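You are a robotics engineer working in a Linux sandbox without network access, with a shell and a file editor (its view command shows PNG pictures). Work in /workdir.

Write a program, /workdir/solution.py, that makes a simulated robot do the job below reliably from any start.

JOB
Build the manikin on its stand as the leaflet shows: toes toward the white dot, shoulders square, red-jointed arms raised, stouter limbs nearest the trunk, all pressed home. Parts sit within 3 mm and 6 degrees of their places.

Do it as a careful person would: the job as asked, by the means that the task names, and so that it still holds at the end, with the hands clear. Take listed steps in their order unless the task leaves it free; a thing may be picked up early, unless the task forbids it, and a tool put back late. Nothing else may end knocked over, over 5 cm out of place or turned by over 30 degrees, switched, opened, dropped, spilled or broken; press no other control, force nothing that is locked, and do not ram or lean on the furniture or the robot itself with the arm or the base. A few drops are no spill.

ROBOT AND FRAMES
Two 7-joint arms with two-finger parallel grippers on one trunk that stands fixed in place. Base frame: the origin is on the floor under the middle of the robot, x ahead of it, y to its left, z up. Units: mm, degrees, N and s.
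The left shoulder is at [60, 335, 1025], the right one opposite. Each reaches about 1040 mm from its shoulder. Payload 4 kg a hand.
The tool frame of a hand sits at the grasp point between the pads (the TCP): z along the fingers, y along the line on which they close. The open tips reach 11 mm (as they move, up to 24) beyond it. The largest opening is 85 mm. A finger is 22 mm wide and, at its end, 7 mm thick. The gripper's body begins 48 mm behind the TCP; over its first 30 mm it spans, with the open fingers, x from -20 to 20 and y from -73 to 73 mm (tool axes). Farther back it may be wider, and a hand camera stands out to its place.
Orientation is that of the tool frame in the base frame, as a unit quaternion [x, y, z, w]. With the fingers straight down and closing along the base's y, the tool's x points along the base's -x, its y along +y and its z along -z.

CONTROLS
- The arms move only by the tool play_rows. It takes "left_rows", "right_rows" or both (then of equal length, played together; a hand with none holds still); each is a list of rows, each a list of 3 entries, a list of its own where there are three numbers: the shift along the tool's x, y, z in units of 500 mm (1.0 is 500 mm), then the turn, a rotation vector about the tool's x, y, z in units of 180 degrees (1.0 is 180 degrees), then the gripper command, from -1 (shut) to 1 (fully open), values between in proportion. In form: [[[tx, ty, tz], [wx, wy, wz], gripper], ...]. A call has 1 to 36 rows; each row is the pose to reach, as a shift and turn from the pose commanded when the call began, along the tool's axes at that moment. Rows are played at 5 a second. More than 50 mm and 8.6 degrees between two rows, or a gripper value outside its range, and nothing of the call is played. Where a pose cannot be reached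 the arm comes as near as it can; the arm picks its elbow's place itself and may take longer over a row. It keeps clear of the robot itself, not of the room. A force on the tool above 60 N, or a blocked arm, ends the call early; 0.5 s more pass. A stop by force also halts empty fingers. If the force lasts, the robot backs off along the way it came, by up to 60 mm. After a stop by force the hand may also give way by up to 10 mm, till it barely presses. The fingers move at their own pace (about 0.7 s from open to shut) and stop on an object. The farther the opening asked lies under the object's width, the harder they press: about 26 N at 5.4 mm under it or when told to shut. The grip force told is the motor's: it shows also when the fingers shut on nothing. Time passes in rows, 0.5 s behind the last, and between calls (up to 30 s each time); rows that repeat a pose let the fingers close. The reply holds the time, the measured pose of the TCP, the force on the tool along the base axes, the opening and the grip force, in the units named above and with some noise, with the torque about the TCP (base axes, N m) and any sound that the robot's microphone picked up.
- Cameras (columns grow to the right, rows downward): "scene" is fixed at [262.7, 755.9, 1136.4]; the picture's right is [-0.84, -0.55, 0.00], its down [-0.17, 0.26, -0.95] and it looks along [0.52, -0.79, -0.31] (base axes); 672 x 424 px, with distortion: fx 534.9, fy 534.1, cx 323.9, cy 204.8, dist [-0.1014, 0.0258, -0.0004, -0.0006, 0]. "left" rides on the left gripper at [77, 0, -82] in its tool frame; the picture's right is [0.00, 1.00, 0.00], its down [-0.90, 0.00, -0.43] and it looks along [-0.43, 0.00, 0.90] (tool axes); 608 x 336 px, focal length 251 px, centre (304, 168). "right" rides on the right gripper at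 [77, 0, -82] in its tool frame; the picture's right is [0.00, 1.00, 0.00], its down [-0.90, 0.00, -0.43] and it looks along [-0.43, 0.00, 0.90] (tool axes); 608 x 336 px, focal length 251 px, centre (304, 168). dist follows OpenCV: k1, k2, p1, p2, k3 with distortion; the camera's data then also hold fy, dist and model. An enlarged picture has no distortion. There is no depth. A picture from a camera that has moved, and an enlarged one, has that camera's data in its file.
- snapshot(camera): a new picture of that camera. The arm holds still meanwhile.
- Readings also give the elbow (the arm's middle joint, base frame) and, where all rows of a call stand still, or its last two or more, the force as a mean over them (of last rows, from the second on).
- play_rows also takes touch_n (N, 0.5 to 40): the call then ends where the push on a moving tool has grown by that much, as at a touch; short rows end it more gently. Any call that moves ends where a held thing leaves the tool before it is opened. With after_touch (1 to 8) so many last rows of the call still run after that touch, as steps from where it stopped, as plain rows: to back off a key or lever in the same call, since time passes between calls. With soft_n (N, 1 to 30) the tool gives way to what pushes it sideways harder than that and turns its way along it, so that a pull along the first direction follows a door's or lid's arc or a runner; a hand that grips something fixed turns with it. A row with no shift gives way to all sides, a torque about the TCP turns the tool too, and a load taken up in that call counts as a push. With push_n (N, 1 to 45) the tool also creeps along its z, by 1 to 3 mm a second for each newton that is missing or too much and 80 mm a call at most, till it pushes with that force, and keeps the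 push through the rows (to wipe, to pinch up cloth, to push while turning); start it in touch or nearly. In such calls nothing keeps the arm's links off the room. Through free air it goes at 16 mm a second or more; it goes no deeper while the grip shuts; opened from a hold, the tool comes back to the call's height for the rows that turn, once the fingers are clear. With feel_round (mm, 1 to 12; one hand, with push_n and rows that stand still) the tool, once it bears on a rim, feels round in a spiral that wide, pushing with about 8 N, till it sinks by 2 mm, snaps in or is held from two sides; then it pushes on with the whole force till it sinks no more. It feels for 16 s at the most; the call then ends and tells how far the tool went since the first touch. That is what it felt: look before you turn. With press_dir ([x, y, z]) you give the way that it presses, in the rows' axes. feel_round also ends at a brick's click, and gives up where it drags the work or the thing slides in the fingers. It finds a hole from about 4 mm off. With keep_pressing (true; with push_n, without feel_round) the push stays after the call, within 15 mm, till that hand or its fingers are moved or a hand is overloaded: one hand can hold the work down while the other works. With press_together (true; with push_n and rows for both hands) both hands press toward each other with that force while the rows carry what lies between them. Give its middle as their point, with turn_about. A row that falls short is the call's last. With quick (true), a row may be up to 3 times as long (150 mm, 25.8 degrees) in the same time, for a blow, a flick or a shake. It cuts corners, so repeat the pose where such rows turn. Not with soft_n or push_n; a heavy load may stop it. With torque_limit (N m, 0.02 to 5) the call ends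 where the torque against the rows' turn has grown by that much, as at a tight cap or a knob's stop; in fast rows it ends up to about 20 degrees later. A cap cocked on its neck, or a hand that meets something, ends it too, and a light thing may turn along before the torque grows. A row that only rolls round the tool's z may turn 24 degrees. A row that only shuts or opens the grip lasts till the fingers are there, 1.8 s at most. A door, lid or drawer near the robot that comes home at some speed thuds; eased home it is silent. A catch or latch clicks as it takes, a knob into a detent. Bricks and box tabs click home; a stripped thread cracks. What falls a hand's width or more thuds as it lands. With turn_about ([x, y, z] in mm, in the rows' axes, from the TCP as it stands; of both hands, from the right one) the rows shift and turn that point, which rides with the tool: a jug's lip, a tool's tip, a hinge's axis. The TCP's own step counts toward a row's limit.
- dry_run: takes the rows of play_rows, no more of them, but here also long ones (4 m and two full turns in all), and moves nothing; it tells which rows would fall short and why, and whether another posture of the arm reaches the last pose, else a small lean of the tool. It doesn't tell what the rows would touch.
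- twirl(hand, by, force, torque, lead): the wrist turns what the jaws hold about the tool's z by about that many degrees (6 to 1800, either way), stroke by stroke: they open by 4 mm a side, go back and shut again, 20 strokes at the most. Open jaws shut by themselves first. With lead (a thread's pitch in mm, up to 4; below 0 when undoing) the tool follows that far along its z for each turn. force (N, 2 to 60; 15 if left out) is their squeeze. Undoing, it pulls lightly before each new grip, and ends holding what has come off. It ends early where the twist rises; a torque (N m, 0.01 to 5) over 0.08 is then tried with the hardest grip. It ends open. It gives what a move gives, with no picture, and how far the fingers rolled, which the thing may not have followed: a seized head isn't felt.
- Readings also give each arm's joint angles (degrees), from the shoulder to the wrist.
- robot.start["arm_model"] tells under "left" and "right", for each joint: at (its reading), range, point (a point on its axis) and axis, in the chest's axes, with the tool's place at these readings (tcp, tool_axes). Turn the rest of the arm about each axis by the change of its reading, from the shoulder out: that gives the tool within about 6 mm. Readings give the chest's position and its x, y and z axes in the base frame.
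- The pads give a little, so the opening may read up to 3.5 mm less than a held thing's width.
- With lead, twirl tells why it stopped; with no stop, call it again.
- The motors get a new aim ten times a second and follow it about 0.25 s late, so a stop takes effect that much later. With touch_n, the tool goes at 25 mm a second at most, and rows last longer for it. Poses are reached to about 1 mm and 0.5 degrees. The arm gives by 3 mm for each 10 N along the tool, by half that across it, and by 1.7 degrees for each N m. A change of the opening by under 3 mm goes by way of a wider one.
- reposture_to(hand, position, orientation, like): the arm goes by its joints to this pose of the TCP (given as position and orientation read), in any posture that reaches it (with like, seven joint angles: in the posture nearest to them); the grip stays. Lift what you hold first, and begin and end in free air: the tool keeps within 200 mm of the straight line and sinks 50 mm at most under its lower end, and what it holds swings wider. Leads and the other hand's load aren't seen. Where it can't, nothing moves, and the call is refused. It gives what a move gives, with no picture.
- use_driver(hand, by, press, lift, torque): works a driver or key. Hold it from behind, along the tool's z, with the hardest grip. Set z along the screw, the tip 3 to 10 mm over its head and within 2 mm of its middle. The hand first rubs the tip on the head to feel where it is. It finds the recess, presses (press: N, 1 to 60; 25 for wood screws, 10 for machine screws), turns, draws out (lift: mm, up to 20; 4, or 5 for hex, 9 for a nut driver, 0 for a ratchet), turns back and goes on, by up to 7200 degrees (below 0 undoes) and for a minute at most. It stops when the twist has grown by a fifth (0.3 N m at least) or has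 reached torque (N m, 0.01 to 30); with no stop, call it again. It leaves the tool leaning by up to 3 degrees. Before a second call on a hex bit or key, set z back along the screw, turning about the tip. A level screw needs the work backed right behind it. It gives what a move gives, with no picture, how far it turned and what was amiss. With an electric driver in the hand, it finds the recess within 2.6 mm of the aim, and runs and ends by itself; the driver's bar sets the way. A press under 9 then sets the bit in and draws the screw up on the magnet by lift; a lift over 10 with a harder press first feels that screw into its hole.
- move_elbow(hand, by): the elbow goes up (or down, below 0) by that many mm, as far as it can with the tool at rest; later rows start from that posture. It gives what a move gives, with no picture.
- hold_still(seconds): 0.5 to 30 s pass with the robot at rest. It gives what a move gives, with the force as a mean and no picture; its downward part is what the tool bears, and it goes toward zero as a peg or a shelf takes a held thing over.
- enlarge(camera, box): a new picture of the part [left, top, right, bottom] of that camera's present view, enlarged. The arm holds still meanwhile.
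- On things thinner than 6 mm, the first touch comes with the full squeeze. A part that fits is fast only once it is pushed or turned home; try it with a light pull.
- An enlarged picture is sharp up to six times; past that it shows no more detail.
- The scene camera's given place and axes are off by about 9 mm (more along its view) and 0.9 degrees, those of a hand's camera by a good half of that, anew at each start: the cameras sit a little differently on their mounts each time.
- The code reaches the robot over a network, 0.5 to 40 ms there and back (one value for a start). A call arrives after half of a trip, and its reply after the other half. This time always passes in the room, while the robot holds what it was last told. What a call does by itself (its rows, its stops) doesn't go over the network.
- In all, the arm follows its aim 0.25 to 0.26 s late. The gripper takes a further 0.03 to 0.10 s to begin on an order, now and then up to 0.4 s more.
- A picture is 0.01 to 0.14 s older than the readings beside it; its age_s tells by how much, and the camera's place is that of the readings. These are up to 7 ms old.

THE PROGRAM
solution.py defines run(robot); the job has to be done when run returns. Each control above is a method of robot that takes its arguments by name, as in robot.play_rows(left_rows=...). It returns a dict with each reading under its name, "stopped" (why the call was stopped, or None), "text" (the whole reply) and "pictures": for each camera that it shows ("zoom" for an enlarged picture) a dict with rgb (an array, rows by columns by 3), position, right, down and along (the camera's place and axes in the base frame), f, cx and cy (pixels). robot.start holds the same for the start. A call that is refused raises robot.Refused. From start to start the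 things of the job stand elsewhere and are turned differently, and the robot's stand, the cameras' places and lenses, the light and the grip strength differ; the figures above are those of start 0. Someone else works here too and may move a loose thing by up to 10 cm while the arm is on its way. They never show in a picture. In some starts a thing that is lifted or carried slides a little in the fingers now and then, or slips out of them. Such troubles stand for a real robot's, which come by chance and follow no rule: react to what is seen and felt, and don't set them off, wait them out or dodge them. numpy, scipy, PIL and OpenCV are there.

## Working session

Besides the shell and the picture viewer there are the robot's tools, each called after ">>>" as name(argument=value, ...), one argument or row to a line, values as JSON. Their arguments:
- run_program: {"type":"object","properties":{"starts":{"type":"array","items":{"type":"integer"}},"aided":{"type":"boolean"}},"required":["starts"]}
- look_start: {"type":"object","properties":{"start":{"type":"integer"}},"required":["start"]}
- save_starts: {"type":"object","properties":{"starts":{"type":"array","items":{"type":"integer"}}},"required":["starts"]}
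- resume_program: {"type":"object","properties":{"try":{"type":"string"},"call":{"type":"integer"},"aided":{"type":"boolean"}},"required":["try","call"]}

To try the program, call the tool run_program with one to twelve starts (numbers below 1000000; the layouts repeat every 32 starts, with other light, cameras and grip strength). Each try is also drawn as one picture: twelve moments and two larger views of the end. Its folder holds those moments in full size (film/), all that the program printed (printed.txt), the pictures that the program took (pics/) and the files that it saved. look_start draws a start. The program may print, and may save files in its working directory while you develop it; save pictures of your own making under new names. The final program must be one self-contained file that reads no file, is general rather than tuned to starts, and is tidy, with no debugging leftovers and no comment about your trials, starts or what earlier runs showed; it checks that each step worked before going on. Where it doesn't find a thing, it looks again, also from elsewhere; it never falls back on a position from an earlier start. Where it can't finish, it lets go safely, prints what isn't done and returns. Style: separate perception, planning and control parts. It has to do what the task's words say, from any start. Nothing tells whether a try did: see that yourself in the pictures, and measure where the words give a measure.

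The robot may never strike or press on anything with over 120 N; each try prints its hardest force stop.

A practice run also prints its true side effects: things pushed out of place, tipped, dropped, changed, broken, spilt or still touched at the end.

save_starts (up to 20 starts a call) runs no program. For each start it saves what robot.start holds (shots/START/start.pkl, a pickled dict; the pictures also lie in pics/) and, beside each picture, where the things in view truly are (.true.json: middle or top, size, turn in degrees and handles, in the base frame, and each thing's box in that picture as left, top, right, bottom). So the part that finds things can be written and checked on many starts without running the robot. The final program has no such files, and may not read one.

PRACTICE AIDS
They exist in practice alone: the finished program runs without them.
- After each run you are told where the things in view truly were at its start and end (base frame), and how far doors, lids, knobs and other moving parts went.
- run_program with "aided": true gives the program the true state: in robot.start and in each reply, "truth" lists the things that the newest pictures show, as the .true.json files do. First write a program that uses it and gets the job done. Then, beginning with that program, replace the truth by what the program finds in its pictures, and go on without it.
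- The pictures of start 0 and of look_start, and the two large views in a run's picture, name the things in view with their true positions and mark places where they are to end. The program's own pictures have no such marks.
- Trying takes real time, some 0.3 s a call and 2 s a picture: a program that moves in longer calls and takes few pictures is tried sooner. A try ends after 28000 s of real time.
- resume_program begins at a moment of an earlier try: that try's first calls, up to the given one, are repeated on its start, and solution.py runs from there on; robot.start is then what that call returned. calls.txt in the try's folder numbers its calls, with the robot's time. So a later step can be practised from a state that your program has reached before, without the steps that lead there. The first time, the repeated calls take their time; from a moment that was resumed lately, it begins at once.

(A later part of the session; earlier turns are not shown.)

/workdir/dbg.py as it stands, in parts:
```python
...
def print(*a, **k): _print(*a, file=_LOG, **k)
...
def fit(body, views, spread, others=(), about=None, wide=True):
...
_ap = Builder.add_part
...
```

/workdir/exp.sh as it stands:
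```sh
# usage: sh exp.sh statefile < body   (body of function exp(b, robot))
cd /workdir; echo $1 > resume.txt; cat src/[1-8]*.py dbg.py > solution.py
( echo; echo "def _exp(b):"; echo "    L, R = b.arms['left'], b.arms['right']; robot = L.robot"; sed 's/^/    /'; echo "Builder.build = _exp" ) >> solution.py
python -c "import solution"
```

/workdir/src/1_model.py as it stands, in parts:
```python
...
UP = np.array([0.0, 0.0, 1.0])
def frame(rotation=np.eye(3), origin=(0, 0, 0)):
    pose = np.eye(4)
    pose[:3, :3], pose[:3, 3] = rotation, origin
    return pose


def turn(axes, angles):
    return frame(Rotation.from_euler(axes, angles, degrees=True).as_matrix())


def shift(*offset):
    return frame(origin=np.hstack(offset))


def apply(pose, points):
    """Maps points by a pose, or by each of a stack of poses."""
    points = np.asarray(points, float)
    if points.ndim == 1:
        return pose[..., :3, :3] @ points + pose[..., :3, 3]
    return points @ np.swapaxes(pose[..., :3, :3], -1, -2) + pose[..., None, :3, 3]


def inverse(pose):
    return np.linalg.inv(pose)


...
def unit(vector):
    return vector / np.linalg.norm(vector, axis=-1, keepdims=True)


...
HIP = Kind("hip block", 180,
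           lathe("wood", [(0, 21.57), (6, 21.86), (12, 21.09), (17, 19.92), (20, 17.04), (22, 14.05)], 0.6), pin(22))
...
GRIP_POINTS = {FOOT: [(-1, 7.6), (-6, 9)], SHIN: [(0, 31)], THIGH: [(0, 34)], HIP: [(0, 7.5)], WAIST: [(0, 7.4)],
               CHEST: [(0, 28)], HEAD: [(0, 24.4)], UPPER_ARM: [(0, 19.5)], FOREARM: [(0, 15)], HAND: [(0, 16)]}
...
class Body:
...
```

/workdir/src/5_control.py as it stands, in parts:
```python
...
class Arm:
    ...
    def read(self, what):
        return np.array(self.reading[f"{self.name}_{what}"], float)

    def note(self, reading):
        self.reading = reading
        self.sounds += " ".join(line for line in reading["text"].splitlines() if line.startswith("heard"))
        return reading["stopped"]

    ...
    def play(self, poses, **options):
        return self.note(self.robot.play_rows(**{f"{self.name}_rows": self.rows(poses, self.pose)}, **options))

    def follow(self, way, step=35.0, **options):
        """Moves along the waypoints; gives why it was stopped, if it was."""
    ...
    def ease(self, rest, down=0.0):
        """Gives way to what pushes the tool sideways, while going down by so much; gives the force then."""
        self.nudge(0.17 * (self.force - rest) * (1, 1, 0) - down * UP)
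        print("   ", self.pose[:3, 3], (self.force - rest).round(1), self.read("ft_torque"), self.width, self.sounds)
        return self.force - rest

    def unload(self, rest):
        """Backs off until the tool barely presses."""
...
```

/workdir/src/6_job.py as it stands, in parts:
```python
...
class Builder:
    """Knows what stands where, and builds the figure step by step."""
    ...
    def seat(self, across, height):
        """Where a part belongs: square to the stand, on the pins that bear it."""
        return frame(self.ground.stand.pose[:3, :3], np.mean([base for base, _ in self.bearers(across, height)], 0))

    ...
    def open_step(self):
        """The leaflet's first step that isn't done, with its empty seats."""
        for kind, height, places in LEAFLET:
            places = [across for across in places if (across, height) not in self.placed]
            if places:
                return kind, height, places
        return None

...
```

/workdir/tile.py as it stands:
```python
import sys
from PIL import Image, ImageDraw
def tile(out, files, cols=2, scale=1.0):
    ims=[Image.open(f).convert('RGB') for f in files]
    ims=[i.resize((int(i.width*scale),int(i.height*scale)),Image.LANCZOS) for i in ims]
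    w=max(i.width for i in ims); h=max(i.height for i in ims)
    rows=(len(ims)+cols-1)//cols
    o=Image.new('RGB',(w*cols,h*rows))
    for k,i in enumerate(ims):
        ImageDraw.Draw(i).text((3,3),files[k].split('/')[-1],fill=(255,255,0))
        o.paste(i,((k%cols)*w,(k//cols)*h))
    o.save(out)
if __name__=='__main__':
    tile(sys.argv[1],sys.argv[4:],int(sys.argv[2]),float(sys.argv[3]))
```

View /workdir/start0/pics/000_scene.png

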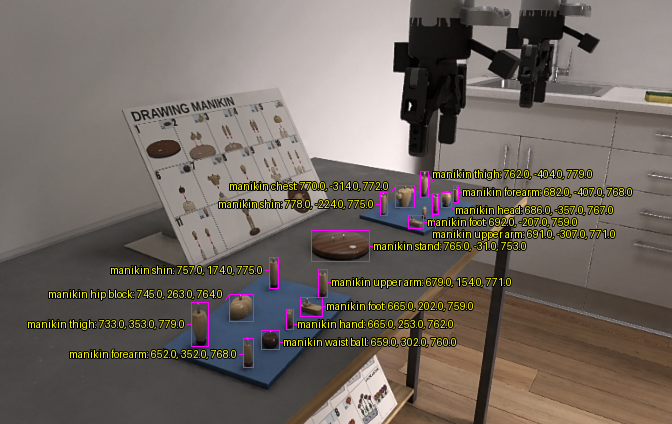

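```bash
cd /workdir && ls v runs/002_start1 runs/002_start1/pics | head -150; cat runs/021_start3/printed.txt | tail -20; tail -30 runs/021_start3/log.txt
```

```text
runs/002_start1:
pics

runs/002_start1/pics:
000_left.json
000_left.png
000_right.json
000_right.png
000_scene.json
000_scene.png

v:
a.png
b.png
m_chest.png
m_foot.png
m_forearm.png
m_hand.png
m_head.png
m_hip block.png
m_shin.png
m_thigh.png
m_upper arm.png
m_waist ball.png
ution.py", line 924, in go
    raise Setback(f"the {self.name} arm does not reach its pose")
<run_path>.Setback: the left arm does not reach its pose

  fit6 see_bearers thigh [-0.05 -0.29  0.07 -0.    0.03 -0.  ] [1.   0.95] at [743.72 -42.45 815.2 ] tilt 0.4
  fit7 see_bearers thigh [-0.01 -0.05  0.05 -0.02 -0.04 -0.  ] [0.97 0.97] at [743.59 -67.54 815.22] tilt 0.5
    [735.52 -55.63 886.45] [-0.3  0.   3.3] [ 0.03  0.04 -0.04] 40.8 
    [735.62 -55.63 886.45] [-0.9  0.4  4.1] [0.03 0.02 0.02] 40.8 
    [735.42 -55.63 886.45] [0.  0.6 2.4] [-0.01  0.02 -0.02] 40.8 
  fingers left 52 51.9 0.0 [-0.15  0.    0.35] [ 18.  63. -51.  71. 100.  60. -94.] 327.7
Traceback (most recent call last):
  File "solution.py", line 1371, in run
    b.build()
    ~~~~~~~^^
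  File "solution.py", line 1411, in _exp
    try: _ap(b, *b.open_step())
         ~~~^^^^^^^^^^^^^^^^^^^
  File "solution.py", line 1241, in add_part
    self.mount(arm, move, places[index], height)
    ~~~~~~~~~~^^^^^^^^^^^^^^^^^^^^^^^^^^^^^^^^^^
  File "solution.py", line 1208, in mount
    if press_home(arm, tool):
       ~~~~~~~~~~^^^^^^^^^^^
  File "solution.py", line 1392, in ph
    look('a')
    ~~~~^^^^^
  File "solution.py", line 1389, in look
    arm.go(looking_at(c[:3, 3], 0, 88, 150, 26))
    ~~~~~~^^^^^^^^^^^^^^^^^^^^^^^^^^^^^^^^^^^^^^
  File "solution.py", line 924, in go
    raise Setback(f"the {self.name} arm does not reach its pose")
<run_path>.Setback: the left arm does not reach its pose

REAL 74 CPU 4
```

```bash
cd /workdir && python - <<'E'
import json,glob
for f in sorted(glob.glob('shots/*/pics/*scene.true.json'))[:2]:
    d=json.load(open(f))
    for t in (d if isinstance(d,list) else d.get('things',d)):
        print(t)
    print()
E
grep -B6 -A2 snap runs/017_start3/log.txt | head -90
```

```text
{'name': 'manikin stand', 'centre': [765.0, -31.0, 753.0], 'size': [110.0, 110.0, 26.0], 'yaw': -111.0, 'tilt': 0, 'foot_top_z': [740.0, 766.0], 'box': [311, 230, 369, 261]}
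{'name': 'manikin hip block', 'centre': [745.0, 263.0, 764.0], 'size': [41.0, 26.0, 30.0], 'yaw': -82.0, 'tilt': 0, 'foot_top_z': [749.0, 779.0], 'box': [229, 294, 253, 321]}
{'name': 'manikin foot', 'centre': [665.0, 202.0, 759.0], 'size': [13.0, 30.0, 21.0], 'yaw': -82.0, 'tilt': 0, 'foot_top_z': [749.0, 770.0], 'box': [300, 297, 322, 316]}
{'name': 'manikin shin', 'centre': [757.0, 174.0, 775.0], 'size': [14.0, 14.0, 52.0], 'yaw': -82.0, 'tilt': 0, 'foot_top_z': [749.0, 801.0], 'box': [269, 257, 278, 288]}
{'name': 'manikin thigh', 'centre': [733.0, 353.0, 779.0], 'size': [20.0, 20.0, 61.0], 'yaw': -82.0, 'tilt': 0, 'foot_top_z': [749.0, 810.0], 'box': [191, 302, 208, 346]}
{'name': 'manikin foot', 'centre': [692.0, -207.0, 759.0], 'size': [13.0, 30.0, 21.0], 'yaw': -95.0, 'tilt': 0, 'foot_top_z': [749.0, 770.0], 'box': [408, 215, 423, 228]}
{'name': 'manikin shin', 'centre': [778.0, -224.0, 775.0], 'size': [14.0, 14.0, 52.0], 'yaw': -95.0, 'tilt': 0, 'foot_top_z': [749.0, 801.0], 'box': [380, 192, 387, 215]}
{'name': 'manikin thigh', 'centre': [762.0, -404.0, 779.0], 'size': [20.0, 20.0, 61.0], 'yaw': -95.0, 'tilt': 0, 'foot_top_z': [749.0, 810.0], 'box': [420, 171, 428, 197]}
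{'name': 'manikin waist ball', 'centre': [659.0, 302.0, 760.0], 'size': [23.0, 23.0, 22.0], 'yaw': -82.0, 'tilt': 0, 'foot_top_z': [749.0, 771.0], 'box': [261, 330, 279, 349]}
{'name': 'manikin chest', 'centre': [770.0, -314.0, 772.0], 'size': [68.0, 27.0, 47.0], 'yaw': -95.0, 'tilt': 0, 'foot_top_z': [749.0, 796.0], 'box': [395, 185, 414, 207]}
{'name': 'manikin head', 'centre': [686.0, -357.0, 767.0], 'size': [23.0, 23.0, 36.0], 'yaw': -95.0, 'tilt': 0, 'foot_top_z': [749.0, 785.0], 'box': [441, 192, 451, 207]}
{'name': 'manikin upper arm', 'centre': [679.0, 154.0, 771.0], 'size': [14.0, 14.0, 45.0], 'yaw': -82.0, 'tilt': 0, 'foot_top_z': [749.0, 794.0], 'box': [318, 269, 327, 297]}
{'name': 'manikin forearm', 'centre': [652.0, 352.0, 768.0], 'size': [11.0, 11.0, 39.0], 'yaw': -82.0, 'tilt': 0, 'foot_top_z': [749.0, 788.0], 'box': [243, 338, 253, 367]}
{'name': 'manikin hand', 'centre': [665.0, 253.0, 762.0], 'size': [13.0, 10.0, 27.0], 'yaw': -82.0, 'tilt': 0, 'foot_top_z': [749.0, 776.0], 'box': [286, 309, 293, 329]}
{'name': 'manikin upper arm', 'centre': [691.0, -307.0, 771.0], 'size': [14.0, 14.0, 45.0], 'yaw': -95.0, 'tilt': 0, 'foot_top_z': [749.0, 794.0], 'box': [432, 193, 438, 214]}
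{'name': 'manikin forearm', 'centre': [682.0, -407.0, 768.0], 'size': [11.0, 11.0, 39.0], 'yaw': -95.0, 'tilt': 0, 'foot_top_z': [749.0, 788.0], 'box': [453, 185, 458, 202]}

{'name': 'manikin stand', 'centre': [755.0, -56.0, 753.0], 'size': [110.0, 110.0, 26.0], 'yaw': -92.0, 'tilt': 0, 'foot_top_z': [740.0, 766.0], 'box': [348, 234, 409, 270]}
{'name': 'manikin hip block', 'centre': [756.0, 286.0, 764.0], 'size': [41.0, 26.0, 30.0], 'yaw': -81.0, 'tilt': 0, 'foot_top_z': [749.0, 779.0], 'box': [291, 185, 304, 192]}
{'name': 'manikin foot', 'centre': [678.0, 222.0, 759.0], 'size': [13.0, 30.0, 21.0], 'yaw': -81.0, 'tilt': 0, 'foot_top_z': [749.0, 770.0], 'box': [271, 194, 284, 207]}
{'name': 'manikin shin', 'centre': [771.0, 197.0, 775.0], 'size': [14.0, 14.0, 52.0], 'yaw': -81.0, 'tilt': 0, 'foot_top_z': [749.0, 801.0], 'box': [318, 178, 324, 201]}
{'name': 'manikin thigh', 'centre': [742.0, 375.0, 779.0], 'size': [20.0, 20.0, 61.0], 'yaw': -81.0, 'tilt': 0, 'foot_top_z': [749.0, 810.0], 'box': [272, 154, 280, 178]}
{'name': 'manikin foot', 'centre': [671.0, -203.0, 759.0], 'size': [13.0, 30.0, 21.0], 'yaw': -93.0, 'tilt': 0, 'foot_top_z': [749.0, 770.0], 'box': [375, 291, 395, 308]}
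{'name': 'manikin shin', 'centre': [757.0, -217.0, 775.0], 'size': [14.0, 14.0, 52.0], 'yaw': -93.0, 'tilt': 0, 'foot_top_z': [749.0, 801.0], 'box': [432, 264, 442, 294]}
{'name': 'manikin thigh', 'centre': [748.0, -397.0, 779.0], 'size': [20.0, 20.0, 61.0], 'yaw': -93.0, 'tilt': 0, 'foot_top_z': [749.0, 810.0], 'box': [510, 323, 528, 363]}
{'name': 'manikin waist ball', 'centre': [669.0, 322.0, 760.0], 'size': [23.0, 23.0, 22.0], 'yaw': -81.0, 'tilt': 0, 'foot_top_z': [749.0, 771.0], 'box': [251, 181, 261, 192]}
{'name': 'manikin chest', 'centre': [753.0, -307.0, 772.0], 'size': [68.0, 27.0, 47.0], 'yaw': -93.0, 'tilt': 0, 'foot_top_z': [749.0, 796.0], 'box': [457, 290, 492, 330]}
{'name': 'manikin head', 'centre': [670.0, -353.0, 767.0], 'size': [23.0, 23.0, 36.0], 'yaw': -93.0, 'tilt': 0, 'foot_top_z': [749.0, 785.0], 'box': [441, 336, 459, 362]}
{'name': 'manikin upper arm', 'centre': [693.0, 174.0, 771.0], 'size': [14.0, 14.0, 45.0], 'yaw': -81.0, 'tilt': 0, 'foot_top_z': [749.0, 794.0], 'box': [289, 192, 296, 212]}
{'name': 'manikin forearm', 'centre': [661.0, 372.0, 768.0], 'size': [11.0, 11.0, 39.0], 'yaw': -81.0, 'tilt': 0, 'foot_top_z': [749.0, 788.0], 'box': [243, 168, 248, 184]}
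{'name': 'manikin hand', 'centre': [677.0, 273.0, 762.0], 'size': [13.0, 10.0, 27.0], 'yaw': -81.0, 'tilt': 0, 'foot_top_z': [749.0, 776.0], 'box': [266, 185, 270, 197]}
{'name': 'manikin upper arm', 'centre': [673.0, -303.0, 771.0], 'size': [14.0, 14.0, 45.0], 'yaw': -93.0, 'tilt': 0, 'foot_top_z': [749.0, 794.0], 'box': [422, 312, 434, 341]}
{'name': 'manikin forearm', 'centre': [668.0, -403.0, 768.0], 'size': [11.0, 11.0, 39.0], 'yaw': -93.0, 'tilt': 0, 'foot_top_z': [749.0, 788.0], 'box': [469, 359, 479, 386]}

  fingers right 0 13.1 33.1 [-0.1   0.04  0.04] [ -11.   52.  -36.  111.  121.   30. -111.] 116.1
  fit3 see_bearers stand [-0.1  -0.22  0.17  0.04  0.04  0.  ] [0.95] at [743.68 -54.81 757.98] tilt 0.1
  fit4 see_held foot [ 0.22  0.87  0.67 -0.03 -0.84 -1.48] [0.77 1.  ] at [716.44 -69.55 771.5 ] tilt 1.1
  fit5 see_held foot [ 0.2   0.96  0.6  -0.06 -1.46 -2.41] [0.75 1.  ] at [716.38 -69.66 771.42] tilt 1.7
  fit6 see_bearers stand [-0.01  0.22  0.25  0.04  0.07  0.  ] [0.92 0.92] at [743.67 -54.6  758.22] tilt 0.1
  seat [731.33 -66.65 786.87] [-0.02 -0.11  9.8 ]
   >> right 128.0 follow stopped in row 9 (right hand): the force on the tool changed by as much as was asked; the commanded pose now lies on the row's line, as far along as the tool got ['heard: snap', "stopped in row 9 (right hand): the force on the tool changed by as much as was asked; the commanded pose now lies on the row's line, as far along as the tool got"]
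    [731.21 -66.46 787.28] [0.8 0.1 0.5] [-0.03  0.   -0.01] 13.1 heard: snap
  fingers right 16.6 17.3 0.1 [-0.03  0.06 -0.07] [ 10.  60. -34.  82.  89.  38. -91.] 130.2
  fit7 mount foot [ 0.07 -0.17  0.17 -0.26  0.36  1.09] [0.99 0.96] at [743.56 -67.08 758.73] tilt 0.6
--
  fit9 pick foot [ 0.06  0.3   0.04 -0.    0.    0.06] [0.99] at [695.1  207.04 748.86] tilt 0.0
  fingers left 0 13.4 32.9 [-0.26 -0.19 -0.2 ] [  -3.   62.  -44.  105.  120.   61. -129.] 145.3
  fit10 see_bearers stand [-0.06 -0.41 -0.22 -0.19  0.01 -0.  ] [0.98] at [743.61 -54.99 758.  ] tilt 0.2
  fit11 see_held foot [-0.22  0.37  0.66 -0.1  -0.32  0.07] [0.81 1.  ] at [716.64 -43.19 770.26] tilt 0.2
  fit12 see_bearers stand [ 0.11  0.27 -0.19 -0.05  0.01  0.  ] [0.92 0.94] at [743.72 -54.72 757.81] tilt 0.2
  seat [727.62 -42.61 785.28] [0.25 0.18 9.71]
   >> left 157.4 follow None ['heard: snap']
    [727.67 -42.23 785.78] [-0.4  0.8  2.5] [ 0.03 -0.01  0.02] 13.4 heard: snap
    [727.67 -42.23 785.78] [-0.   0.7  2.6] [ 0.05 -0.01  0.01] 13.4 heard: snap
    [727.67 -42.13 785.78] [ 1.  -0.3  0.6] [ 0.03 -0.01 -0.03] 13.4 heard: snap
  fingers left 16.9 17.4 0.0 [ 0.16 -0.11  0.33] [  17.   71.  -47.   75.  109.   57. -105.] 162.1
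  fit13 mount foot [-0.15 -0.29 -0.32  0.22  0.81 -0.37] [0.97 0.99] at [743.6  -42.05 757.89] tilt 0.8
--
  fingers right 0 14.0 33.1 [-0.09  0.5  -0.11] [ -17.   62.  -47.  103.  133.   38. -108.] 179.4
  fit16 see_bearers foot [-0.18  0.56 -0.04 -0.01  0.02  0.  ] [0.89] at [743.38 -66.53 758.69] tilt 0.6
  fit17 see_held shin [-0.29  0.37 -0.08 -0.51 -1.05  0.  ] [0.95 0.79] at [718.9  -75.01 783.18] tilt 1.3
  fit18 see_held shin [-0.28  0.33 -0.04 -0.61 -1.    0.  ] [0.96 0.79] at [718.88 -74.93 783.22] tilt 1.3
  fit19 see_bearers foot [ 0.13 -0.48 -0.25  0.    0.01 -0.  ] [0.97 0.82] at [743.5  -67.   758.44] tilt 0.6
  seat [734.07 -69.79 811.57] [0.35 0.6  8.94]
   >> right 194.7 nudge None ['heard: snap']
    [734.21 -69.59 811.31] [-0.2 -0.4  2.5] [0.04 0.03 0.02] 14.0 heard: snap
    [734.31 -69.49 811.41] [-0.1 -0.2  2.3] [ 0.07 -0.04  0.  ] 14.0 heard: snap
  fingers right 17.5 17.4 0.0 [-0.27 -0.11  0.74] [  -4.   62.  -46.   94.  125.   35. -100.] 196.9
  fit20 mount shin [-0.16 -0.65 -0.34  0.03  0.48 -0.  ] [0.97 0.99] at [743.75 -67.25 770.99] tilt 0.3
--
  fit22 pick shin [ 0.1   0.26  0.05  0.    0.   -0.  ] [0.93] at [782.74 188.9  749.03] tilt 0.0
  fingers left 0 13.6 32.8 [-0.25  0.    0.46] [ -13.   62.  -42.   94.  127.   31. -104.] 211.7
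  fit23 see_bearers foot [ 0.16  0.32  0.03  0.    0.01 -0.  ] [0.98] at [743.75 -41.72 757.93] tilt 0.8
  fit24 see_held shin [ 1.6   0.33 -0.8   1.63 -0.71  0.  ] [0.88 0.9 ] at [733.1  -15.73 784.29] tilt 1.9
  fit25 see_bearers foot [ 0.4  -0.6   0.21 -0.    0.   -0.  ] [0.93 0.75] at [744.15 -42.32 758.14] tilt 0.8
  seat [740.11 -31.91 814.49] [-0.19  0.25  9.4 ]
   >> left 226.1 nudge None ['heard: snap']
    [739.82 -31.76 813.9 ] [-1.3  0.4  2.7] [-0.02  0.03  0.01] 14.0 heard: snap
    [739.82 -31.86 813.9 ] [ 0.1 -0.3  1.3] [-0.02  0.   -0.07] 14.0 heard: snap
  fingers left 17.5 17.0 0.2 [-0.02  0.07 -0.05] [  6.  64. -19.  65. 139. -34. -88.] 228.6
  fit26 mount shin [ 0.16  0.24  0.63  0.84  0.06 -0.  ] [0.95 0.88] at [743.92 -41.72 771.15] tilt 0.8
--
  fit28 pick thigh [ 0.08 -0.23  0.04 -0.    0.   -0.  ] [0.98] at [ 761.41 -378.56  749.01] tilt 0.0
  fingers right 0 19.3 33.2 [ 0.15  0.02 -0.09] [ -32.   61.  -43.  100.  132.   29. -104.] 244.6
  fit29 see_bearers shin [-0.29 -0.03  0.01 -0.    0.02  0.  ] [0.98] at [743.45 -67.28 771.01] tilt 0.3
  fit30 see_held thigh [-0.33  0.5  -0.05 -0.53 -0.98 -0.  ] [0.9  0.86] at [719.32 -77.52 828.92] tilt 1.1
  fit31 see_bearers shin [ 0.13  0.02  0.03 -0.01  0.02  0.  ] [0.91 0.96] at [743.58 -67.26 771.04] tilt 0.3
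  seat [734.15 -70.12 858.95] [-0.16 -0.02  9.35]
   >> right 257.1 follow None ['heard: snap']
    [734.08 -69.94 859.  ] [-0.2 -0.2  2.9] [ 0.07  0.01 -0.01] 19.3 heard: snap
    [734.08 -69.94 859.  ] [0.1 0.  1.7] [ 0.   -0.03  0.03] 19.3 heard: snap
  fingers right 22.8 23.4 0.1 [0.   0.35 0.09] [ -2.  54. -40.  94. 112.  28. -93.] 260.4
  fit32 mount thigh [ 0.2  -0.32  0.07  0.05  0.32 -0.  ] [0.96 0.91] at [743.75 -67.33 815.14] tilt 0.6
--
  fit34 pick thigh [-0.13 -0.19  0.04 -0.    0.   -0.  ] [0.97] at [736.7  362.53 749.04] tilt 0.0
  fingers left 0 18.9 32.4 [-0.21  0.14  0.01] [ -36.   65.  -53.  105.  133.   39. -101.] 274.1
  fit35 see_bearers shin [-0.43 -0.25 -0.03 -0.01 -0.02 -0.  ] [0.88] at [743.49 -41.98 771.11] tilt 0.8
  fit36 see_held thigh [-0.25 -0.27 -0.53  1.39 -0.82 -0.  ] [0.89 0.96] at [738.35 -16.65 828.67] tilt 1.6
  fit37 see_bearers shin [ 0.4   0.43  0.02 -0.    0.02 -0.  ] [0.9  0.92] at [743.89 -41.54 771.13] tilt 0.8
  seat [741.59 -30.05 861.98] [-0.03 -0.27  9.6 ]
   >> left 288.9 nudge None ['heard: snap']
    [741.26 -29.82 861.88] [-0.7  0.9  3.1] [ 0.    0.01 -0.04] 18.9 heard: snap
    [741.06 -29.72 861.88] [-0.7  0.6  2.4] [-0.02  0.   -0.05] 18.9 heard: snap
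  fingers left 22.4 22.6 0.1 [ 0.01 -0.06  0.29] [  7.  63. -13.  54. 140. -51. -88.] 291.4
  fit38 mount thigh [ 0.27 -0.34  0.03  0.1   0.25 -0.  ] [0.74 0.89] at [744.04 -42.14 815.09] tilt 0.3
--
    [736.02 -54.63 882.16] [ 0.5  1.  20.9] [ 0.2  -0.24  0.03] 41.1 
    [735.72 -54.23 882.26] [ 0.9  0.1 15.6] [ 0.15 -0.21 -0.01] 41.1 
    [735.72 -54.13 882.36] [ 0.6 -0.1 11.4] [ 0.08 -0.18 -0.01] 41.1 
    [735.12 -53.93 882.66] [ 1.2 -0.2  6.3] [ 0.11 -0.14 -0.02] 41.1 
    [734.92 -53.43 882.76] [ 1.1 -0.6  3.5] [ 0.02 -0.08 -0.01] 41.1 
    [734.92 -53.63 882.96] [ 1.  -0.1  1.4] [ 0.04 -0.09 -0.02] 41.1 
SETBACK the hip block does not snap in
  fit52 find_figure figure [-0.32 -0.37 -0.   -0.    0.    0.3 ] [0.97 0.99] at [743.4  -55.05 757.81] tilt 0.2
  id [712. 155. 762.] 1.82 ('upper arm', np.True_)
```

```bash
cd /workdir && ls runs/015_start3 runs/016_start3 | head -60; grep -n -B25 -A14 snap runs/015_start3/log.txt runs/016_start3/log.txt | cut -c1-200 | tail -70
```

```text
runs/015_start3:
a.png
b.png
c.png
calls.txt
film
film.png
log.txt
pics
printed.txt
solution.py

runs/016_start3:
calls.txt
film
film.png
log.txt
pics
printed.txt
solution.py
runs/015_start3/log.txt:1:[735.54 -55.56 884.25] [-0.68  0.41 14.01] [ 0.   -0.13 -0.01] heard: snap
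runs/015_start3/log.txt:2:u [735.57 -55.47 884.46] [-0.12 -0.36 10.38] [-0.03 -0.14  0.01] heard: snap
runs/015_start3/log.txt:3:u [735.17 -55.47 884.46] [-0.16 -0.45  6.63] [-0.04 -0.09 -0.02] heard: snap
runs/015_start3/log.txt:4:u [734.67 -55.37 884.46] [ 0.67 -0.43  3.81] [-0.08 -0.08 -0.04] heard: snap
runs/015_start3/log.txt:5:u [734.47 -55.47 884.56] [ 0.52 -0.34  2.57] [ 0.   -0.03 -0.04] heard: snap
runs/015_start3/log.txt:6:u [734.37 -55.37 884.96] [ 0.26  0.03 -0.05] [ 0.03  0.   -0.01] heard: snap
runs/015_start3/log.txt-7-  fingers left 50 49.7 0.1 [ 0.09  0.01 -0.12] [ 20.  62. -47.  70.  97.  59. -94.] 348.0
runs/015_start3/log.txt-8-Traceback (most recent call last):
runs/015_start3/log.txt-9-  File "solution.py", line 1360, in run
runs/015_start3/log.txt-10-    b.build()
runs/015_start3/log.txt-11-    ~~~~~~~^^
runs/015_start3/log.txt-12-  File "solution.py", line 1385, in _exp
runs/015_start3/log.txt-13-    v = R.zoom([[880, -100, 760], [960, 100, 900], [880, 100, 760], [960, -100, 900]], 30); cv2.imwrite('leaf.png', v.rgb.clip(0, 255).astype(np.uint8)[..., ::-1])
runs/015_start3/log.txt-14-                                                                                                                    ^^^^^
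runs/015_start3/log.txt-15-AttributeError: 'NoneType' object has no attribute 'rgb'
runs/015_start3/log.txt-16-
runs/015_start3/log.txt-17-REAL 19 CPU 1
--
runs/016_start3/log.txt:1:[735.54 -55.56 884.25] [-0.51  0.27 14.38] [ 0.01 -0.1  -0.02] heard: snap
runs/016_start3/log.txt:2:[735.74 -55.66 884.25] [-0.45  0.2  15.07] [ 0.04 -0.16 -0.02] heard: snap
runs/016_start3/log.txt:3:[736.24 -55.86 884.15] [-0.99  0.76 17.47] [ 0.03 -0.16  0.01] heard: snap
runs/016_start3/log.txt:4:[736.04 -55.66 884.15] [-0.56  0.59 18.1 ] [ 0.02 -0.17 -0.02] heard: snap
runs/016_start3/log.txt:5:[735.84 -55.76 883.75] [-0.48  0.62 19.78] [ 0.14 -0.2   0.01] heard: snap
runs/016_start3/log.txt:6:[735.74 -55.56 883.35] [-0.83  0.25 20.87] [ 0.14 -0.2   0.  ] heard: snap
runs/016_start3/log.txt:7:[735.54 -55.76 883.35] [-0.76  0.92 21.98] [ 0.11 -0.14 -0.02] heard: snap
runs/016_start3/log.txt:8:[735.94 -55.76 883.05] [-1.08  1.29 22.62] [ 0.13 -0.18 -0.02] heard: snap
runs/016_start3/log.txt:9:[735.94 -55.86 882.85] [-1.17  1.51 24.07] [ 0.09 -0.23  0.04] heard: snap
runs/016_start3/log.txt:10:[736.24 -55.56 882.65] [-1.28  1.06 25.87] [ 0.1  -0.19  0.03] heard: snap
runs/016_start3/log.txt:11:[736.14 -55.56 882.55] [-1.01  1.08 26.92] [ 0.12 -0.21  0.01] heard: snap
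runs/016_start3/log.txt:12:[736.34 -55.56 882.45] [-1.65  1.3  28.37] [ 0.15 -0.23  0.08] heard: snap
runs/016_start3/log.txt:13:[736.54 -55.66 882.35] [-2.1   1.35 29.84] [ 0.13 -0.19  0.03] heard: snap
runs/016_start3/log.txt:14:[735.64 -55.46 880.65] [-1.28  0.7  30.07] [ 0.14 -0.19 -0.01] heard: snap
runs/016_start3/log.txt:15:u [735.24 -55.06 880.45] [-0.33  0.18 23.98] [ 0.09 -0.27  0.  ] heard: snap
runs/016_start3/log.txt:16:u [734.54 -55.16 880.35] [ 0.21  0.19 18.35] [ 0.02 -0.25 -0.03] heard: snap
runs/016_start3/log.txt:17:u [734.14 -55.06 880.45] [ 0.68 -0.27 12.52] [-0.01 -0.18 -0.02] heard: snap
runs/016_start3/log.txt:18:u [732.44 -54.76 880.65] [ 2.13 -1.12  6.26] [-0.1  -0.13 -0.03] heard: snap
runs/016_start3/log.txt:19:u [732.84 -54.86 880.75] [ 1.49 -1.3   2.78] [-0.11 -0.05 -0.03] heard: snap
runs/016_start3/log.txt:20:u [732.64 -54.66 880.75] [ 1.9  -1.45  2.08] [-0.14 -0.06 -0.03] heard: snap
runs/016_start3/log.txt:21:p [732.24 -54.46 880.75] [ 2.56 -1.39  1.86] [-0.17 -0.07 -0.03] heard: snap
runs/016_start3/log.txt:22:p [733.14 -54.26 880.75] [ 1.05 -1.61 -0.51] [-0.1   0.01 -0.02] heard: snap
runs/016_start3/log.txt:23:p [733.54 -54.16 881.05] [ 0.58 -0.56 -3.89] [-0.04  0.09 -0.01] heard: snap
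runs/016_start3/log.txt:24:p [733.74 -54.26 882.55] [-0.23  0.19 -5.55] [-0.03  0.07 -0.01] heard: snap
runs/016_start3/log.txt:25:p [733.34 -54.76 883.95] [-0.12 -0.31 -5.61] [ 0.01  0.04 -0.03] heard: snap
runs/016_start3/log.txt:26:p [733.74 -54.76 884.25] [-0.16  0.13 -5.41] [0.03 0.05 0.  ] heard: snap
runs/016_start3/log.txt-27-   >> left 374.8 nudge None ['heard: pop, pop, pop']
runs/016_start3/log.txt:28:p [734.14 -53.96 889.45] [1.99 0.09 0.16] [-0.05 -0.09  0.01] heard: snapheard: pop, pop, pop
runs/016_start3/log.txt-29-REAL 51 CPU 1
```

```bash
cd /workdir && tail -32 runs/015_start3/solution.py; cat runs/015_start3/printed.txt | head; tail -22 runs/015_start3/calls.txt | cut -c1-220; grep -n -A45 'PLAN hip' runs/014_start3/log.txt | head -70 | cut -c1-180
```

```text
        if robot.start['time_s'] > 1:
            name = open('/workdir/resume.txt').read().strip()
            b, pics = _load(name, robot); _CALLS[0] = int(name[-8:-4])
            robot.start['pictures'] = pics
            for a in b.arms.values(): a.reading = robot.start
            b.build()
        else: _run(robot)
    except Exception: print(_tb.format_exc()); _print(_tb.format_exc()[-150:])
    print('REAL', round(_tm.time() - t0), 'CPU', round(_tm.process_time()))

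def _exp(b):
    L, R = b.arms['left'], b.arms['right']; robot = L.robot
    L.opening = 0; R.opening = 20
    c = np.array([743.3, -55, 865.])
    def shot(n):
        ims = [a.zoom([c + (0, 0, 25), c - (0, 0, 20)]).rgb for a in (L, R)]
        cv2.imwrite(f'{n}.png', np.hstack(ims).clip(0, 255).astype(np.uint8)[..., ::-1])
    L.snapshot(); R.snapshot()
    shot('a')
    for i in range(14):
        L.nudge(L.give(0.8 * L.force * (1, 1, 0)) * (1, 1, 0) - 1.5 * UP)
        print(L.pose[:3, 3], L.force, L.read('ft_torque'), L.sounds)
        if L.sounds or L.force[2] > 32: break
    shot('b')
    while L.force[2] > 2.5:
        L.nudge(L.give(0.8 * L.force * (1, 1, 0)) * (1, 1, 0) + min(0.5 * L.force[2], 4) * UP)
        print('u', L.pose[:3, 3], L.force, L.read('ft_torque'), L.sounds)
    L.set_fingers(50)
    L.go(*[L.pose @ shift(0, 0, -k) for k in (3, 8, 16, 30, 60)])
    shot('c')
    v = R.zoom([[880, -100, 760], [960, 100, 900], [880, 100, 760], [960, -100, 900]], 30); cv2.imwrite('leaf.png', v.rgb.clip(0, 255).astype(np.uint8)[..., ::-1])
Builder.build = _exp
                                                                                       ^^^^^
AttributeError: 'NoneType' object has no attribute 'rgb'

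213 331.7 s play_rows
214 333.0 s play_rows
215 334.3 s play_rows
216 335.6 s play_rows
217 337.0 s play_rows
218 338.3 s play_rows
219 338.3 s snapshot
220 338.3 s snapshot
221 338.3 s enlarge
222 338.4 s enlarge
223 339.7 s play_rows
224 339.7 s enlarge
225 339.7 s enlarge
226 341.3 s play_rows
227 342.8 s play_rows
228 344.3 s play_rows
229 345.6 s play_rows
230 346.7 s play_rows
231 348.0 s play_rows
232 350.0 s play_rows
233 350.0 s enlarge
234 350.0 s enlarge
111:PLAN hip block left at [759. 274. 760.] az 14 -0 lean 45 w 43.7 cost 1.2 2.7
112-  fit42 pick hip block [ 0.43  0.22  0.01 -0.    0.    0.2 ] [0.98] at [759.68 274.62 748.99] tilt 0.0
113-  fit43 pick hip block [ 0.09  0.52  0.09 -0.    0.   -0.03] [0.96] at [759.78 275.13 749.08] tilt 0.0
114-  fingers left 0 40.7 32.7 [ 0.05 -0.22  0.04] [ -10.   63.  -39.   96.  121.   48. -120.] 311.9
115-  fit44 see_bearers thigh [-0.63  0.13 -0.04 -0.02 -0.06 -0.  ] [0.93] at [743.25 -41.45 815.14] tilt 0.9
116-  fit45 see_bearers thigh [-0.1   0.2   0.06 -0.03 -0.01  0.  ] [0.91] at [743.31 -67.8  815.36] tilt 0.3
117-  fit46 see_held hip block [-0.11 -0.6  -0.15 -0.24 -1.06 -0.46] [0.89 1.  ] at [717.41 -53.82 881.17] tilt 1.4
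118-  fit47 see_bearers thigh [-0.1  -0.64  0.19 -0.02 -0.03  0.  ] [1.   0.94] at [743.16 -42.1  815.33] tilt 0.9
119-  fit48 see_bearers thigh [ 0.09  0.25  0.04 -0.03 -0.03 -0.  ] [0.99 0.97] at [743.41 -67.57 815.4 ] tilt 0.2
120-    [-0.08  0.11 -0.12] [-0.3  0.3  3.1] [ 0.02 -0.01  0.01] 40.7 
121-    [ 0.02  0.11 -0.12] [-0.5  0.8  3.9] [ 0.05  0.01 -0.01] 40.7 
122-    [ 0.32  0.31 -0.32] [-0.1  0.2  5.7] [0.   0.01 0.  ] 40.7 
123-    [-0.08  0.31 -0.32] [0.2 0.4 6.5] [ 0.06 -0.07  0.  ] 40.7 
124-    [ 0.82  0.21 -0.22] [-0.5  0.9  8.5] [ 0.04 -0.06  0.01] 40.7 
125-    [ 0.82  0.21 -0.22] [-0.2  0.6  9.5] [ 0.06 -0.04  0.02] 40.7 
126-    [ 1.12  0.11 -0.22] [-0.6  0.7 11.3] [ 0.08 -0.05  0.  ] 40.7 
127-    [ 0.92  0.31 -0.22] [-0.5  0.2 12.3] [ 0.1  -0.1   0.01] 40.7 
128-SETBACK the left arm does not reach its pose
129-  fit49 find_figure figure [-2.36  0.85 -0.    0.    0.    2.9 ] [0.16 0.03] at [740.91 -53.72 757.95] tilt 0.1
130-  fit50 find_figure figure [ 0.19  0.01  0.   -0.    0.    0.58] [0.91] at [664.7   70.62 757.95] tilt 0.0
131-  id [710. 160. 762.] 1.86 ('upper arm', np.True_)
132-  id [682. 260. 762.] 1.94 ('hand', np.True_)
133-  id [667. 308. 762.] 1.94 ('waist ball', np.True_)
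134-  id [661. 358. 762.] 1.93 ('forearm', np.True_)
135-  id [ 674. -302.  762.] 1.96 ('upper arm', np.True_)
136-  id [ 683. -353.  762.] 1.97 ('head', np.True_)
137-  id [ 662. -252.  762.] 1.96 ('hand', np.True_)
138-  id [ 758. -290.  762.] 1.96 ('chest', np.True_)
139-  id [ 686. -402.  762.] 1.9 ('forearm', np.True_)
140-REAL 480 CPU 75
```

```bash
cd /workdir && python tile.py v/a.png 1 1.2 runs/015_start3/a.png runs/015_start3/b.png runs/015_start3/c.png; grep -n -A40 'PLAN hip' runs/017_start3/log.txt | head -50 | cut -c1-150
```

```text
111:PLAN hip block left at [759. 275. 760.] az 14 -0 lean 45 w 43.7 cost 1.2 2.7
112-  fit39 pick hip block [ 0.28  0.11  0.04 -0.    0.    0.24] [0.96] at [759.75 275.31 748.88] tilt 0.0
113-  fit40 pick hip block [ 0.12  0.24  0.11 -0.    0.    0.1 ] [0.92] at [759.86 275.55 748.99] tilt 0.0
114-  fingers left 0 41.1 33.5 [-0.06 -0.15  0.03] [ -12.   64.  -43.   96.  120.   50. -117.] 306.0
115-  fit41 see_bearers thigh [-0.64 -0.52 -0.05  0.    0.04 -0.  ] [0.93] at [743.38 -42.66 815.04] tilt 0.3
116-  fit42 see_bearers thigh [-0.56 -0.57 -0.03 -0.04 -0.05  0.  ] [0.93] at [743.21 -67.92 815.11] tilt 0.5
117-  fit43 see_held hip block [-0.17 -0.12 -0.44 -0.39 -3.57  0.01] [0.82 1.  ] at [716.71 -55.   880.91] tilt 3.9
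118-  fit44 see_bearers thigh [ 0.07  0.21 -0.1  -0.01  0.03  0.  ] [0.98 0.91] at [743.44 -42.45 814.95] tilt 0.4
119-  fit45 see_bearers thigh [ 0.13  0.33 -0.08 -0.03 -0.04 -0.  ] [1.   0.95] at [743.36 -67.6  815.03] tilt 0.5
120-  seat [734.8  -55.14 886.61] [-0.01  0.1  16.24]
121-   >> left 322.7 follow stopped in row 14 (left hand): the force on the tool changed by as much as was asked; the commanded pose now lies on the r
122-    [734.39 -55.33 886.45] [ 0.3 -0.1  2.1] [ 0.06 -0.01 -0.01] 41.1 
123-    [734.59 -55.43 886.45] [0.2 0.2 4.7] [0.06 0.   0.01] 41.1 
124-    [735.09 -55.33 886.25] [-0.1  0.3  6.4] [0.1 0.  0. ] 41.1 
125-    [735.09 -55.03 886.15] [-0.1  0.   8.4] [ 0.11 -0.01  0.01] 41.1 
126-    [735.79 -55.53 885.95] [-0.4  0.6 11.2] [ 0.12 -0.08 -0.02] 41.1 
127-    [735.79 -55.43 885.85] [-0.   0.2 14. ] [ 0.04 -0.13  0.02] 41.1 
128-    [736.29 -55.63 885.65] [-0.6  0.9 16.8] [-0.03 -0.21  0.  ] 41.1 
129-    [736.69 -55.73 883.85] [-0.7  1.  18. ] [ 0.01 -0.13  0.  ] 41.1 
130-    [736.49 -55.53 883.65] [-0.1  0.8 20.8] [ 0.07 -0.19 -0.01] 41.1 
131-    [737.09 -55.43 883.25] [-0.7  1.2 23.2] [ 0.13 -0.19  0.  ] 41.1 
132-    [737.19 -55.13 883.05] [-0.7  0.4 25.1] [ 0.18 -0.26  0.  ] 41.1 
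133-    [737.19 -55.23 883.05] [-0.2  0.4 21.7] [ 0.14 -0.24  0.  ] 41.1 
134-    [736.09 -54.83 882.85] [ 0.7  0.  16.8] [ 0.1  -0.24 -0.02] 41.1 
135-    [736.09 -54.73 882.95] [ 0.6 -0.2 11.5] [ 0.1  -0.16 -0.02] 41.1 
136-    [734.99 -54.73 883.35] [ 0.8 -0.1  7.3] [ 0.03 -0.13 -0.03] 41.1 
137-    [734.49 -54.23 883.55] [ 1.6 -0.3  2.8] [-0.03 -0.04  0.  ] 41.1 
138-    [734.59 -54.33 883.55] [ 1.3 -0.3  1.7] [-0.02 -0.03 -0.01] 41.1 
139-  fit46 see_held hip block [ 0.97 -0.39  2.81 -0.58 -2.36 -1.22] [0.8  0.98] at [715.97 -53.62 884.1 ] tilt 2.7
140-  fit47 see_bearers thigh [ 0.16  0.43 -0.19 -0.01  0.06 -0.  ] [1.   0.97] at [743.58 -42.02 814.76] tilt 0.4
141-  fit48 see_bearers thigh [ 0.23  0.44 -0.13 -0.02 -0.03 -0.  ] [0.95 0.98] at [743.6  -67.17 814.89] tilt 0.5
142-  seat [735.36 -55.14 883.31] [ 0.06 -0.25 15.63]
143-    [735.52 -54.89 883.74] [-0.4  0.9  3.3] [ 0.07 -0.02 -0.02] 41.1 
144-    [735.62 -54.99 883.64] [-0.4  0.6  4.2] [ 0.12  0.   -0.02] 41.1 
145-    [735.82 -54.89 883.54] [-1.   1.2  6.2] [ 0.13 -0.03  0.02] 41.1 
146-    [735.92 -54.49 883.44] [-0.5  0.6  8.2] [ 0.14 -0.05 -0.01] 41.1 
147-    [735.32 -55.09 883.34] [-0.7  1.4 11.2] [ 0.22 -0.07  0.02] 41.1 
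148-    [735.72 -55.29 883.34] [-1.3  1.3 14. ] [ 0.3  -0.05  0.05] 41.1 
149-    [735.82 -54.89 883.14] [-1.3  1.4 16.6] [ 0.35 -0.09  0.01] 41.1 
150-    [736.72 -54.69 882.84] [-1.7  1.5 19.8] [ 0.38 -0.09  0.05] 41.1 
151-    [736.52 -54.49 882.74] [-1.   1.3 22.7] [ 0.43 -0.17  0.03] 41.1 
```

View /workdir/v/a.png

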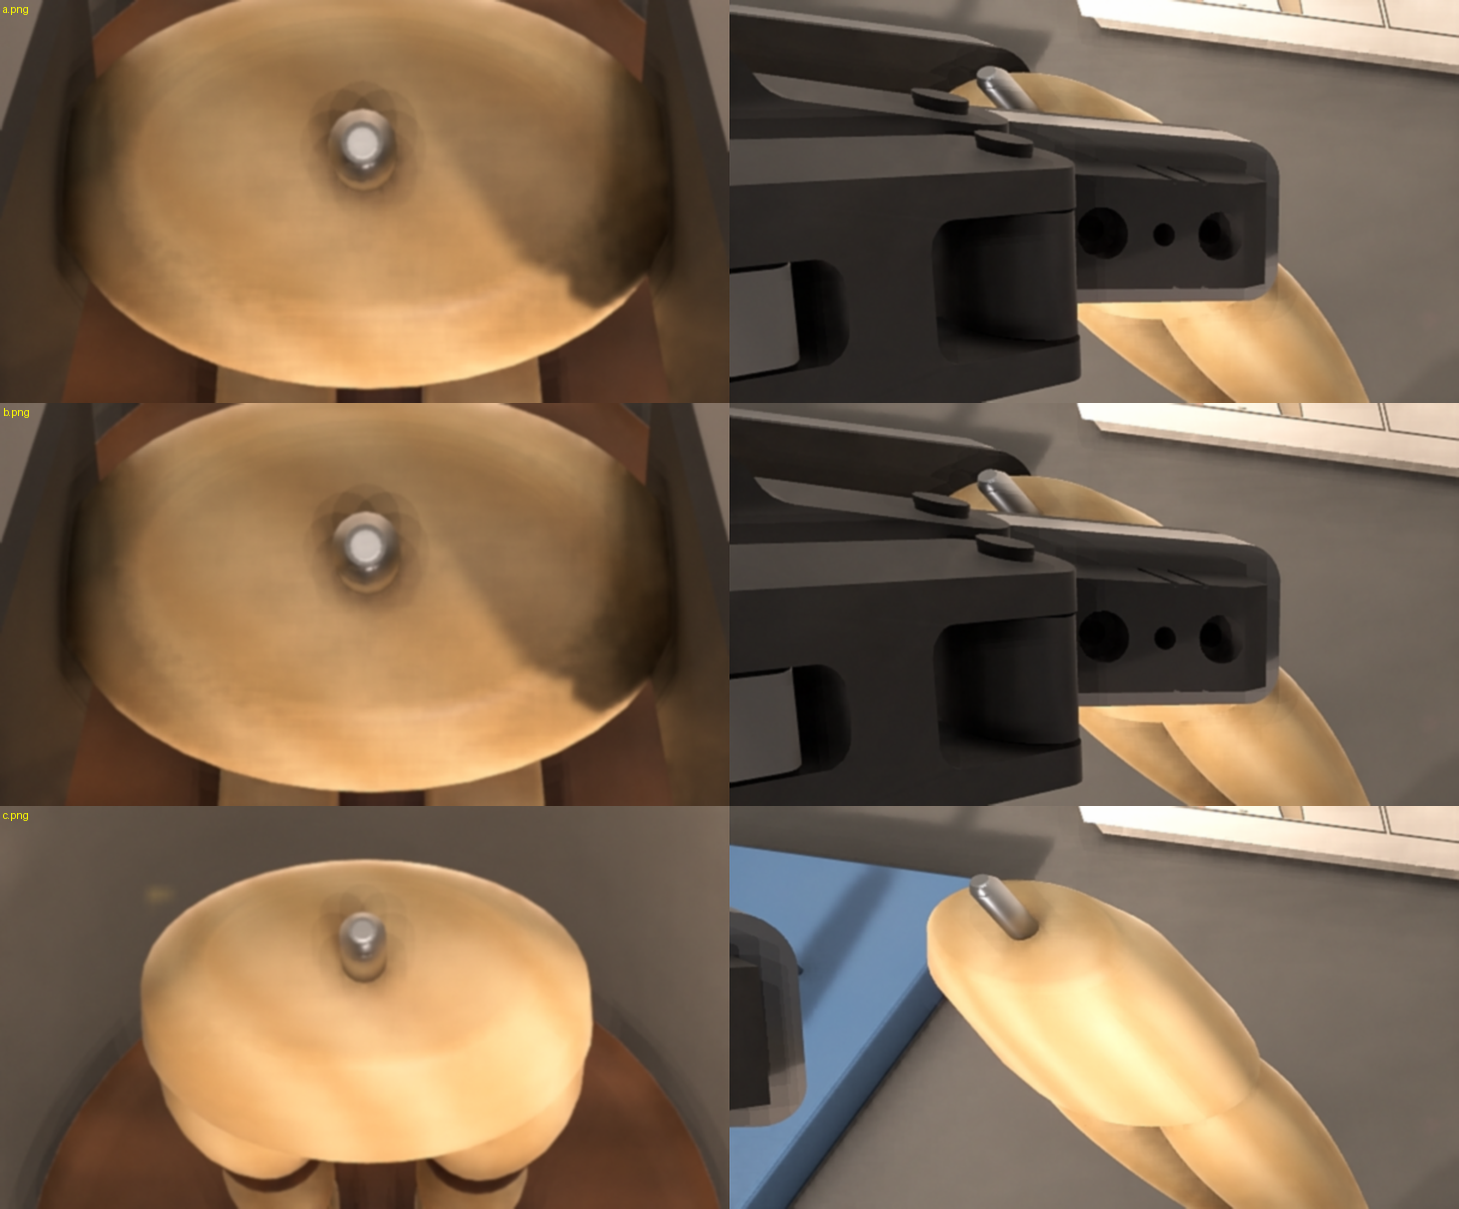

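```bash
cd /workdir && ls runs/016_start3/film runs/016_start3/pics; cat runs/016_start3/printed.txt; tail -25 runs/016_start3/solution.py; for r in 019 020 021; do echo $r; grep '>>' runs/${r}_start3/log.txt | cut -c1-140 | head -5; done; cat tile.py
```

```text
runs/016_start3/film:
00_337s.png
01_337s.png
02_355s.png
03_355s.png
04_355s.png
05_355s.png
06_375s.png
07_375s.png
08_375s.png
09_375s.png
10_375s.png
11_375s.png

runs/016_start3/pics:
255_left.json
255_left.png
        if robot.start['time_s'] > 1:
            name = open('/workdir/resume.txt').read().strip()
            b, pics = _load(name, robot); _CALLS[0] = int(name[-8:-4])
            robot.start['pictures'] = pics
            for a in b.arms.values(): a.reading = robot.start
            b.build()
        else: _run(robot)
    except Exception: print(_tb.format_exc()); _print(_tb.format_exc()[-150:])
    print('REAL', round(_tm.time() - t0), 'CPU', round(_tm.process_time()))

def _exp(b):
    L, R = b.arms['left'], b.arms['right']; robot = L.robot
    L.opening = 0; R.opening = 20
    L.snapshot()
    for i in range(14):
        L.nudge(L.give(0.8 * L.force * (1, 1, 0)) * (1, 1, 0) - 1.5 * UP)
        print(L.pose[:3, 3], L.force, L.read('ft_torque'), L.sounds)
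        if L.force[2] > 30: break
    while L.force[2] > 2.5:
        L.nudge(L.give(0.8 * L.force * (1, 1, 0)) * (1, 1, 0) + min(0.5 * L.force[2], 6) * UP)
        print('u', L.pose[:3, 3], L.force, L.read('ft_torque'), L.sounds)
    for i in range(7):
        L.nudge(L.give(0.8 * L.force * (1, 1, 0)) * (1, 1, 0) + 1.2 * UP)
        print('p', L.pose[:3, 3], L.force, L.read('ft_torque'), L.sounds)
Builder.build = _exp
019
020
021
import sys
from PIL import Image, ImageDraw
def tile(out, files, cols=2, scale=1.0):
    ims=[Image.open(f).convert('RGB') for f in files]
    ims=[i.resize((int(i.width*scale),int(i.height*scale)),Image.LANCZOS) for i in ims]
    w=max(i.width for i in ims); h=max(i.height for i in ims)
    rows=(len(ims)+cols-1)//cols
    o=Image.new('RGB',(w*cols,h*rows))
    for k,i in enumerate(ims):
        ImageDraw.Draw(i).text((3,3),files[k].split('/')[-1],fill=(255,255,0))
        o.paste(i,((k%cols)*w,(k//cols)*h))
    o.save(out)
if __name__=='__main__':
    tile(sys.argv[1],sys.argv[4:],int(sys.argv[2]),float(sys.argv[3]))
```

View /workdir/runs/016_start3/film.png

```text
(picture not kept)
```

```bash
cd /workdir && cat > /tmp/e2.txt <<'E'
GRIP_POINTS[HIP] = [(0, 12)]
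def sh(self, arm, views):
    kind, pose = arm.held.kind, arm.pose @ arm.held.pose
    jaws, axis = arm.pose[:3, 1], pose[:3, 2]
    axes = np.column_stack([unit(np.cross(jaws, axis)), jaws, np.cross(unit(np.cross(jaws, axis)), jaws)])
    about = frame(axes, apply(pose, (0, *GRIP_POINTS[kind][0])))
    fit(Body(kind, pose), views, [1.5, 0.6, 1.5, 0.7, 3, 2], self.figure + self.hands, about)
    found = fit(Body(kind, pose), views, [1, 0.6, 1, 0.3, 0.2, 2], self.figure + self.hands, about)
    arm.held = Body(kind, inverse(arm.pose) @ found.body.pose)
Builder.see_held = sh
def ph(arm, seat):
    z = arm.force; arm.sounds = ''
    print('seat', seat[:3, 3])
    arm.follow([shift(-0.5 * UP) @ seat], step=1.5, touch_n=4)
    for _ in range(16):
        if arm.ease(z, 1.5)[2] > 20 or arm.sounds: break
    if not arm.sounds:
        print('hold'); arm.note(robot.hold_still(seconds=4)); print(arm.force, arm.sounds)
    for ax in 'yx':
        for a in (1, 1, 1, -1, -1, -1, -1, -1, -1, 1, 1, 1):
            if arm.sounds: break
            c = arm.pose @ arm.held.pose
            about = frame(b.ground.stand.pose[:3, :3], c[:3, 3])
            arm.play([about @ turn(ax, a) @ inverse(about) @ arm.pose] * 3)
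            print(ax, a, arm.pose[:3, 3], arm.force, arm.read('ft_torque'), arm.sounds)
    arm.unload(z)
    raise SystemError
globals()['press_home'] = ph
try: _ap(b, *b.open_step())
except SystemError: pass
E
sh exp.sh /workdir/runs/017_start3/state0186.pkl < /tmp/e2.txt; cat resume.txt
```

```text
/workdir/runs/017_start3/state0186.pkl
```

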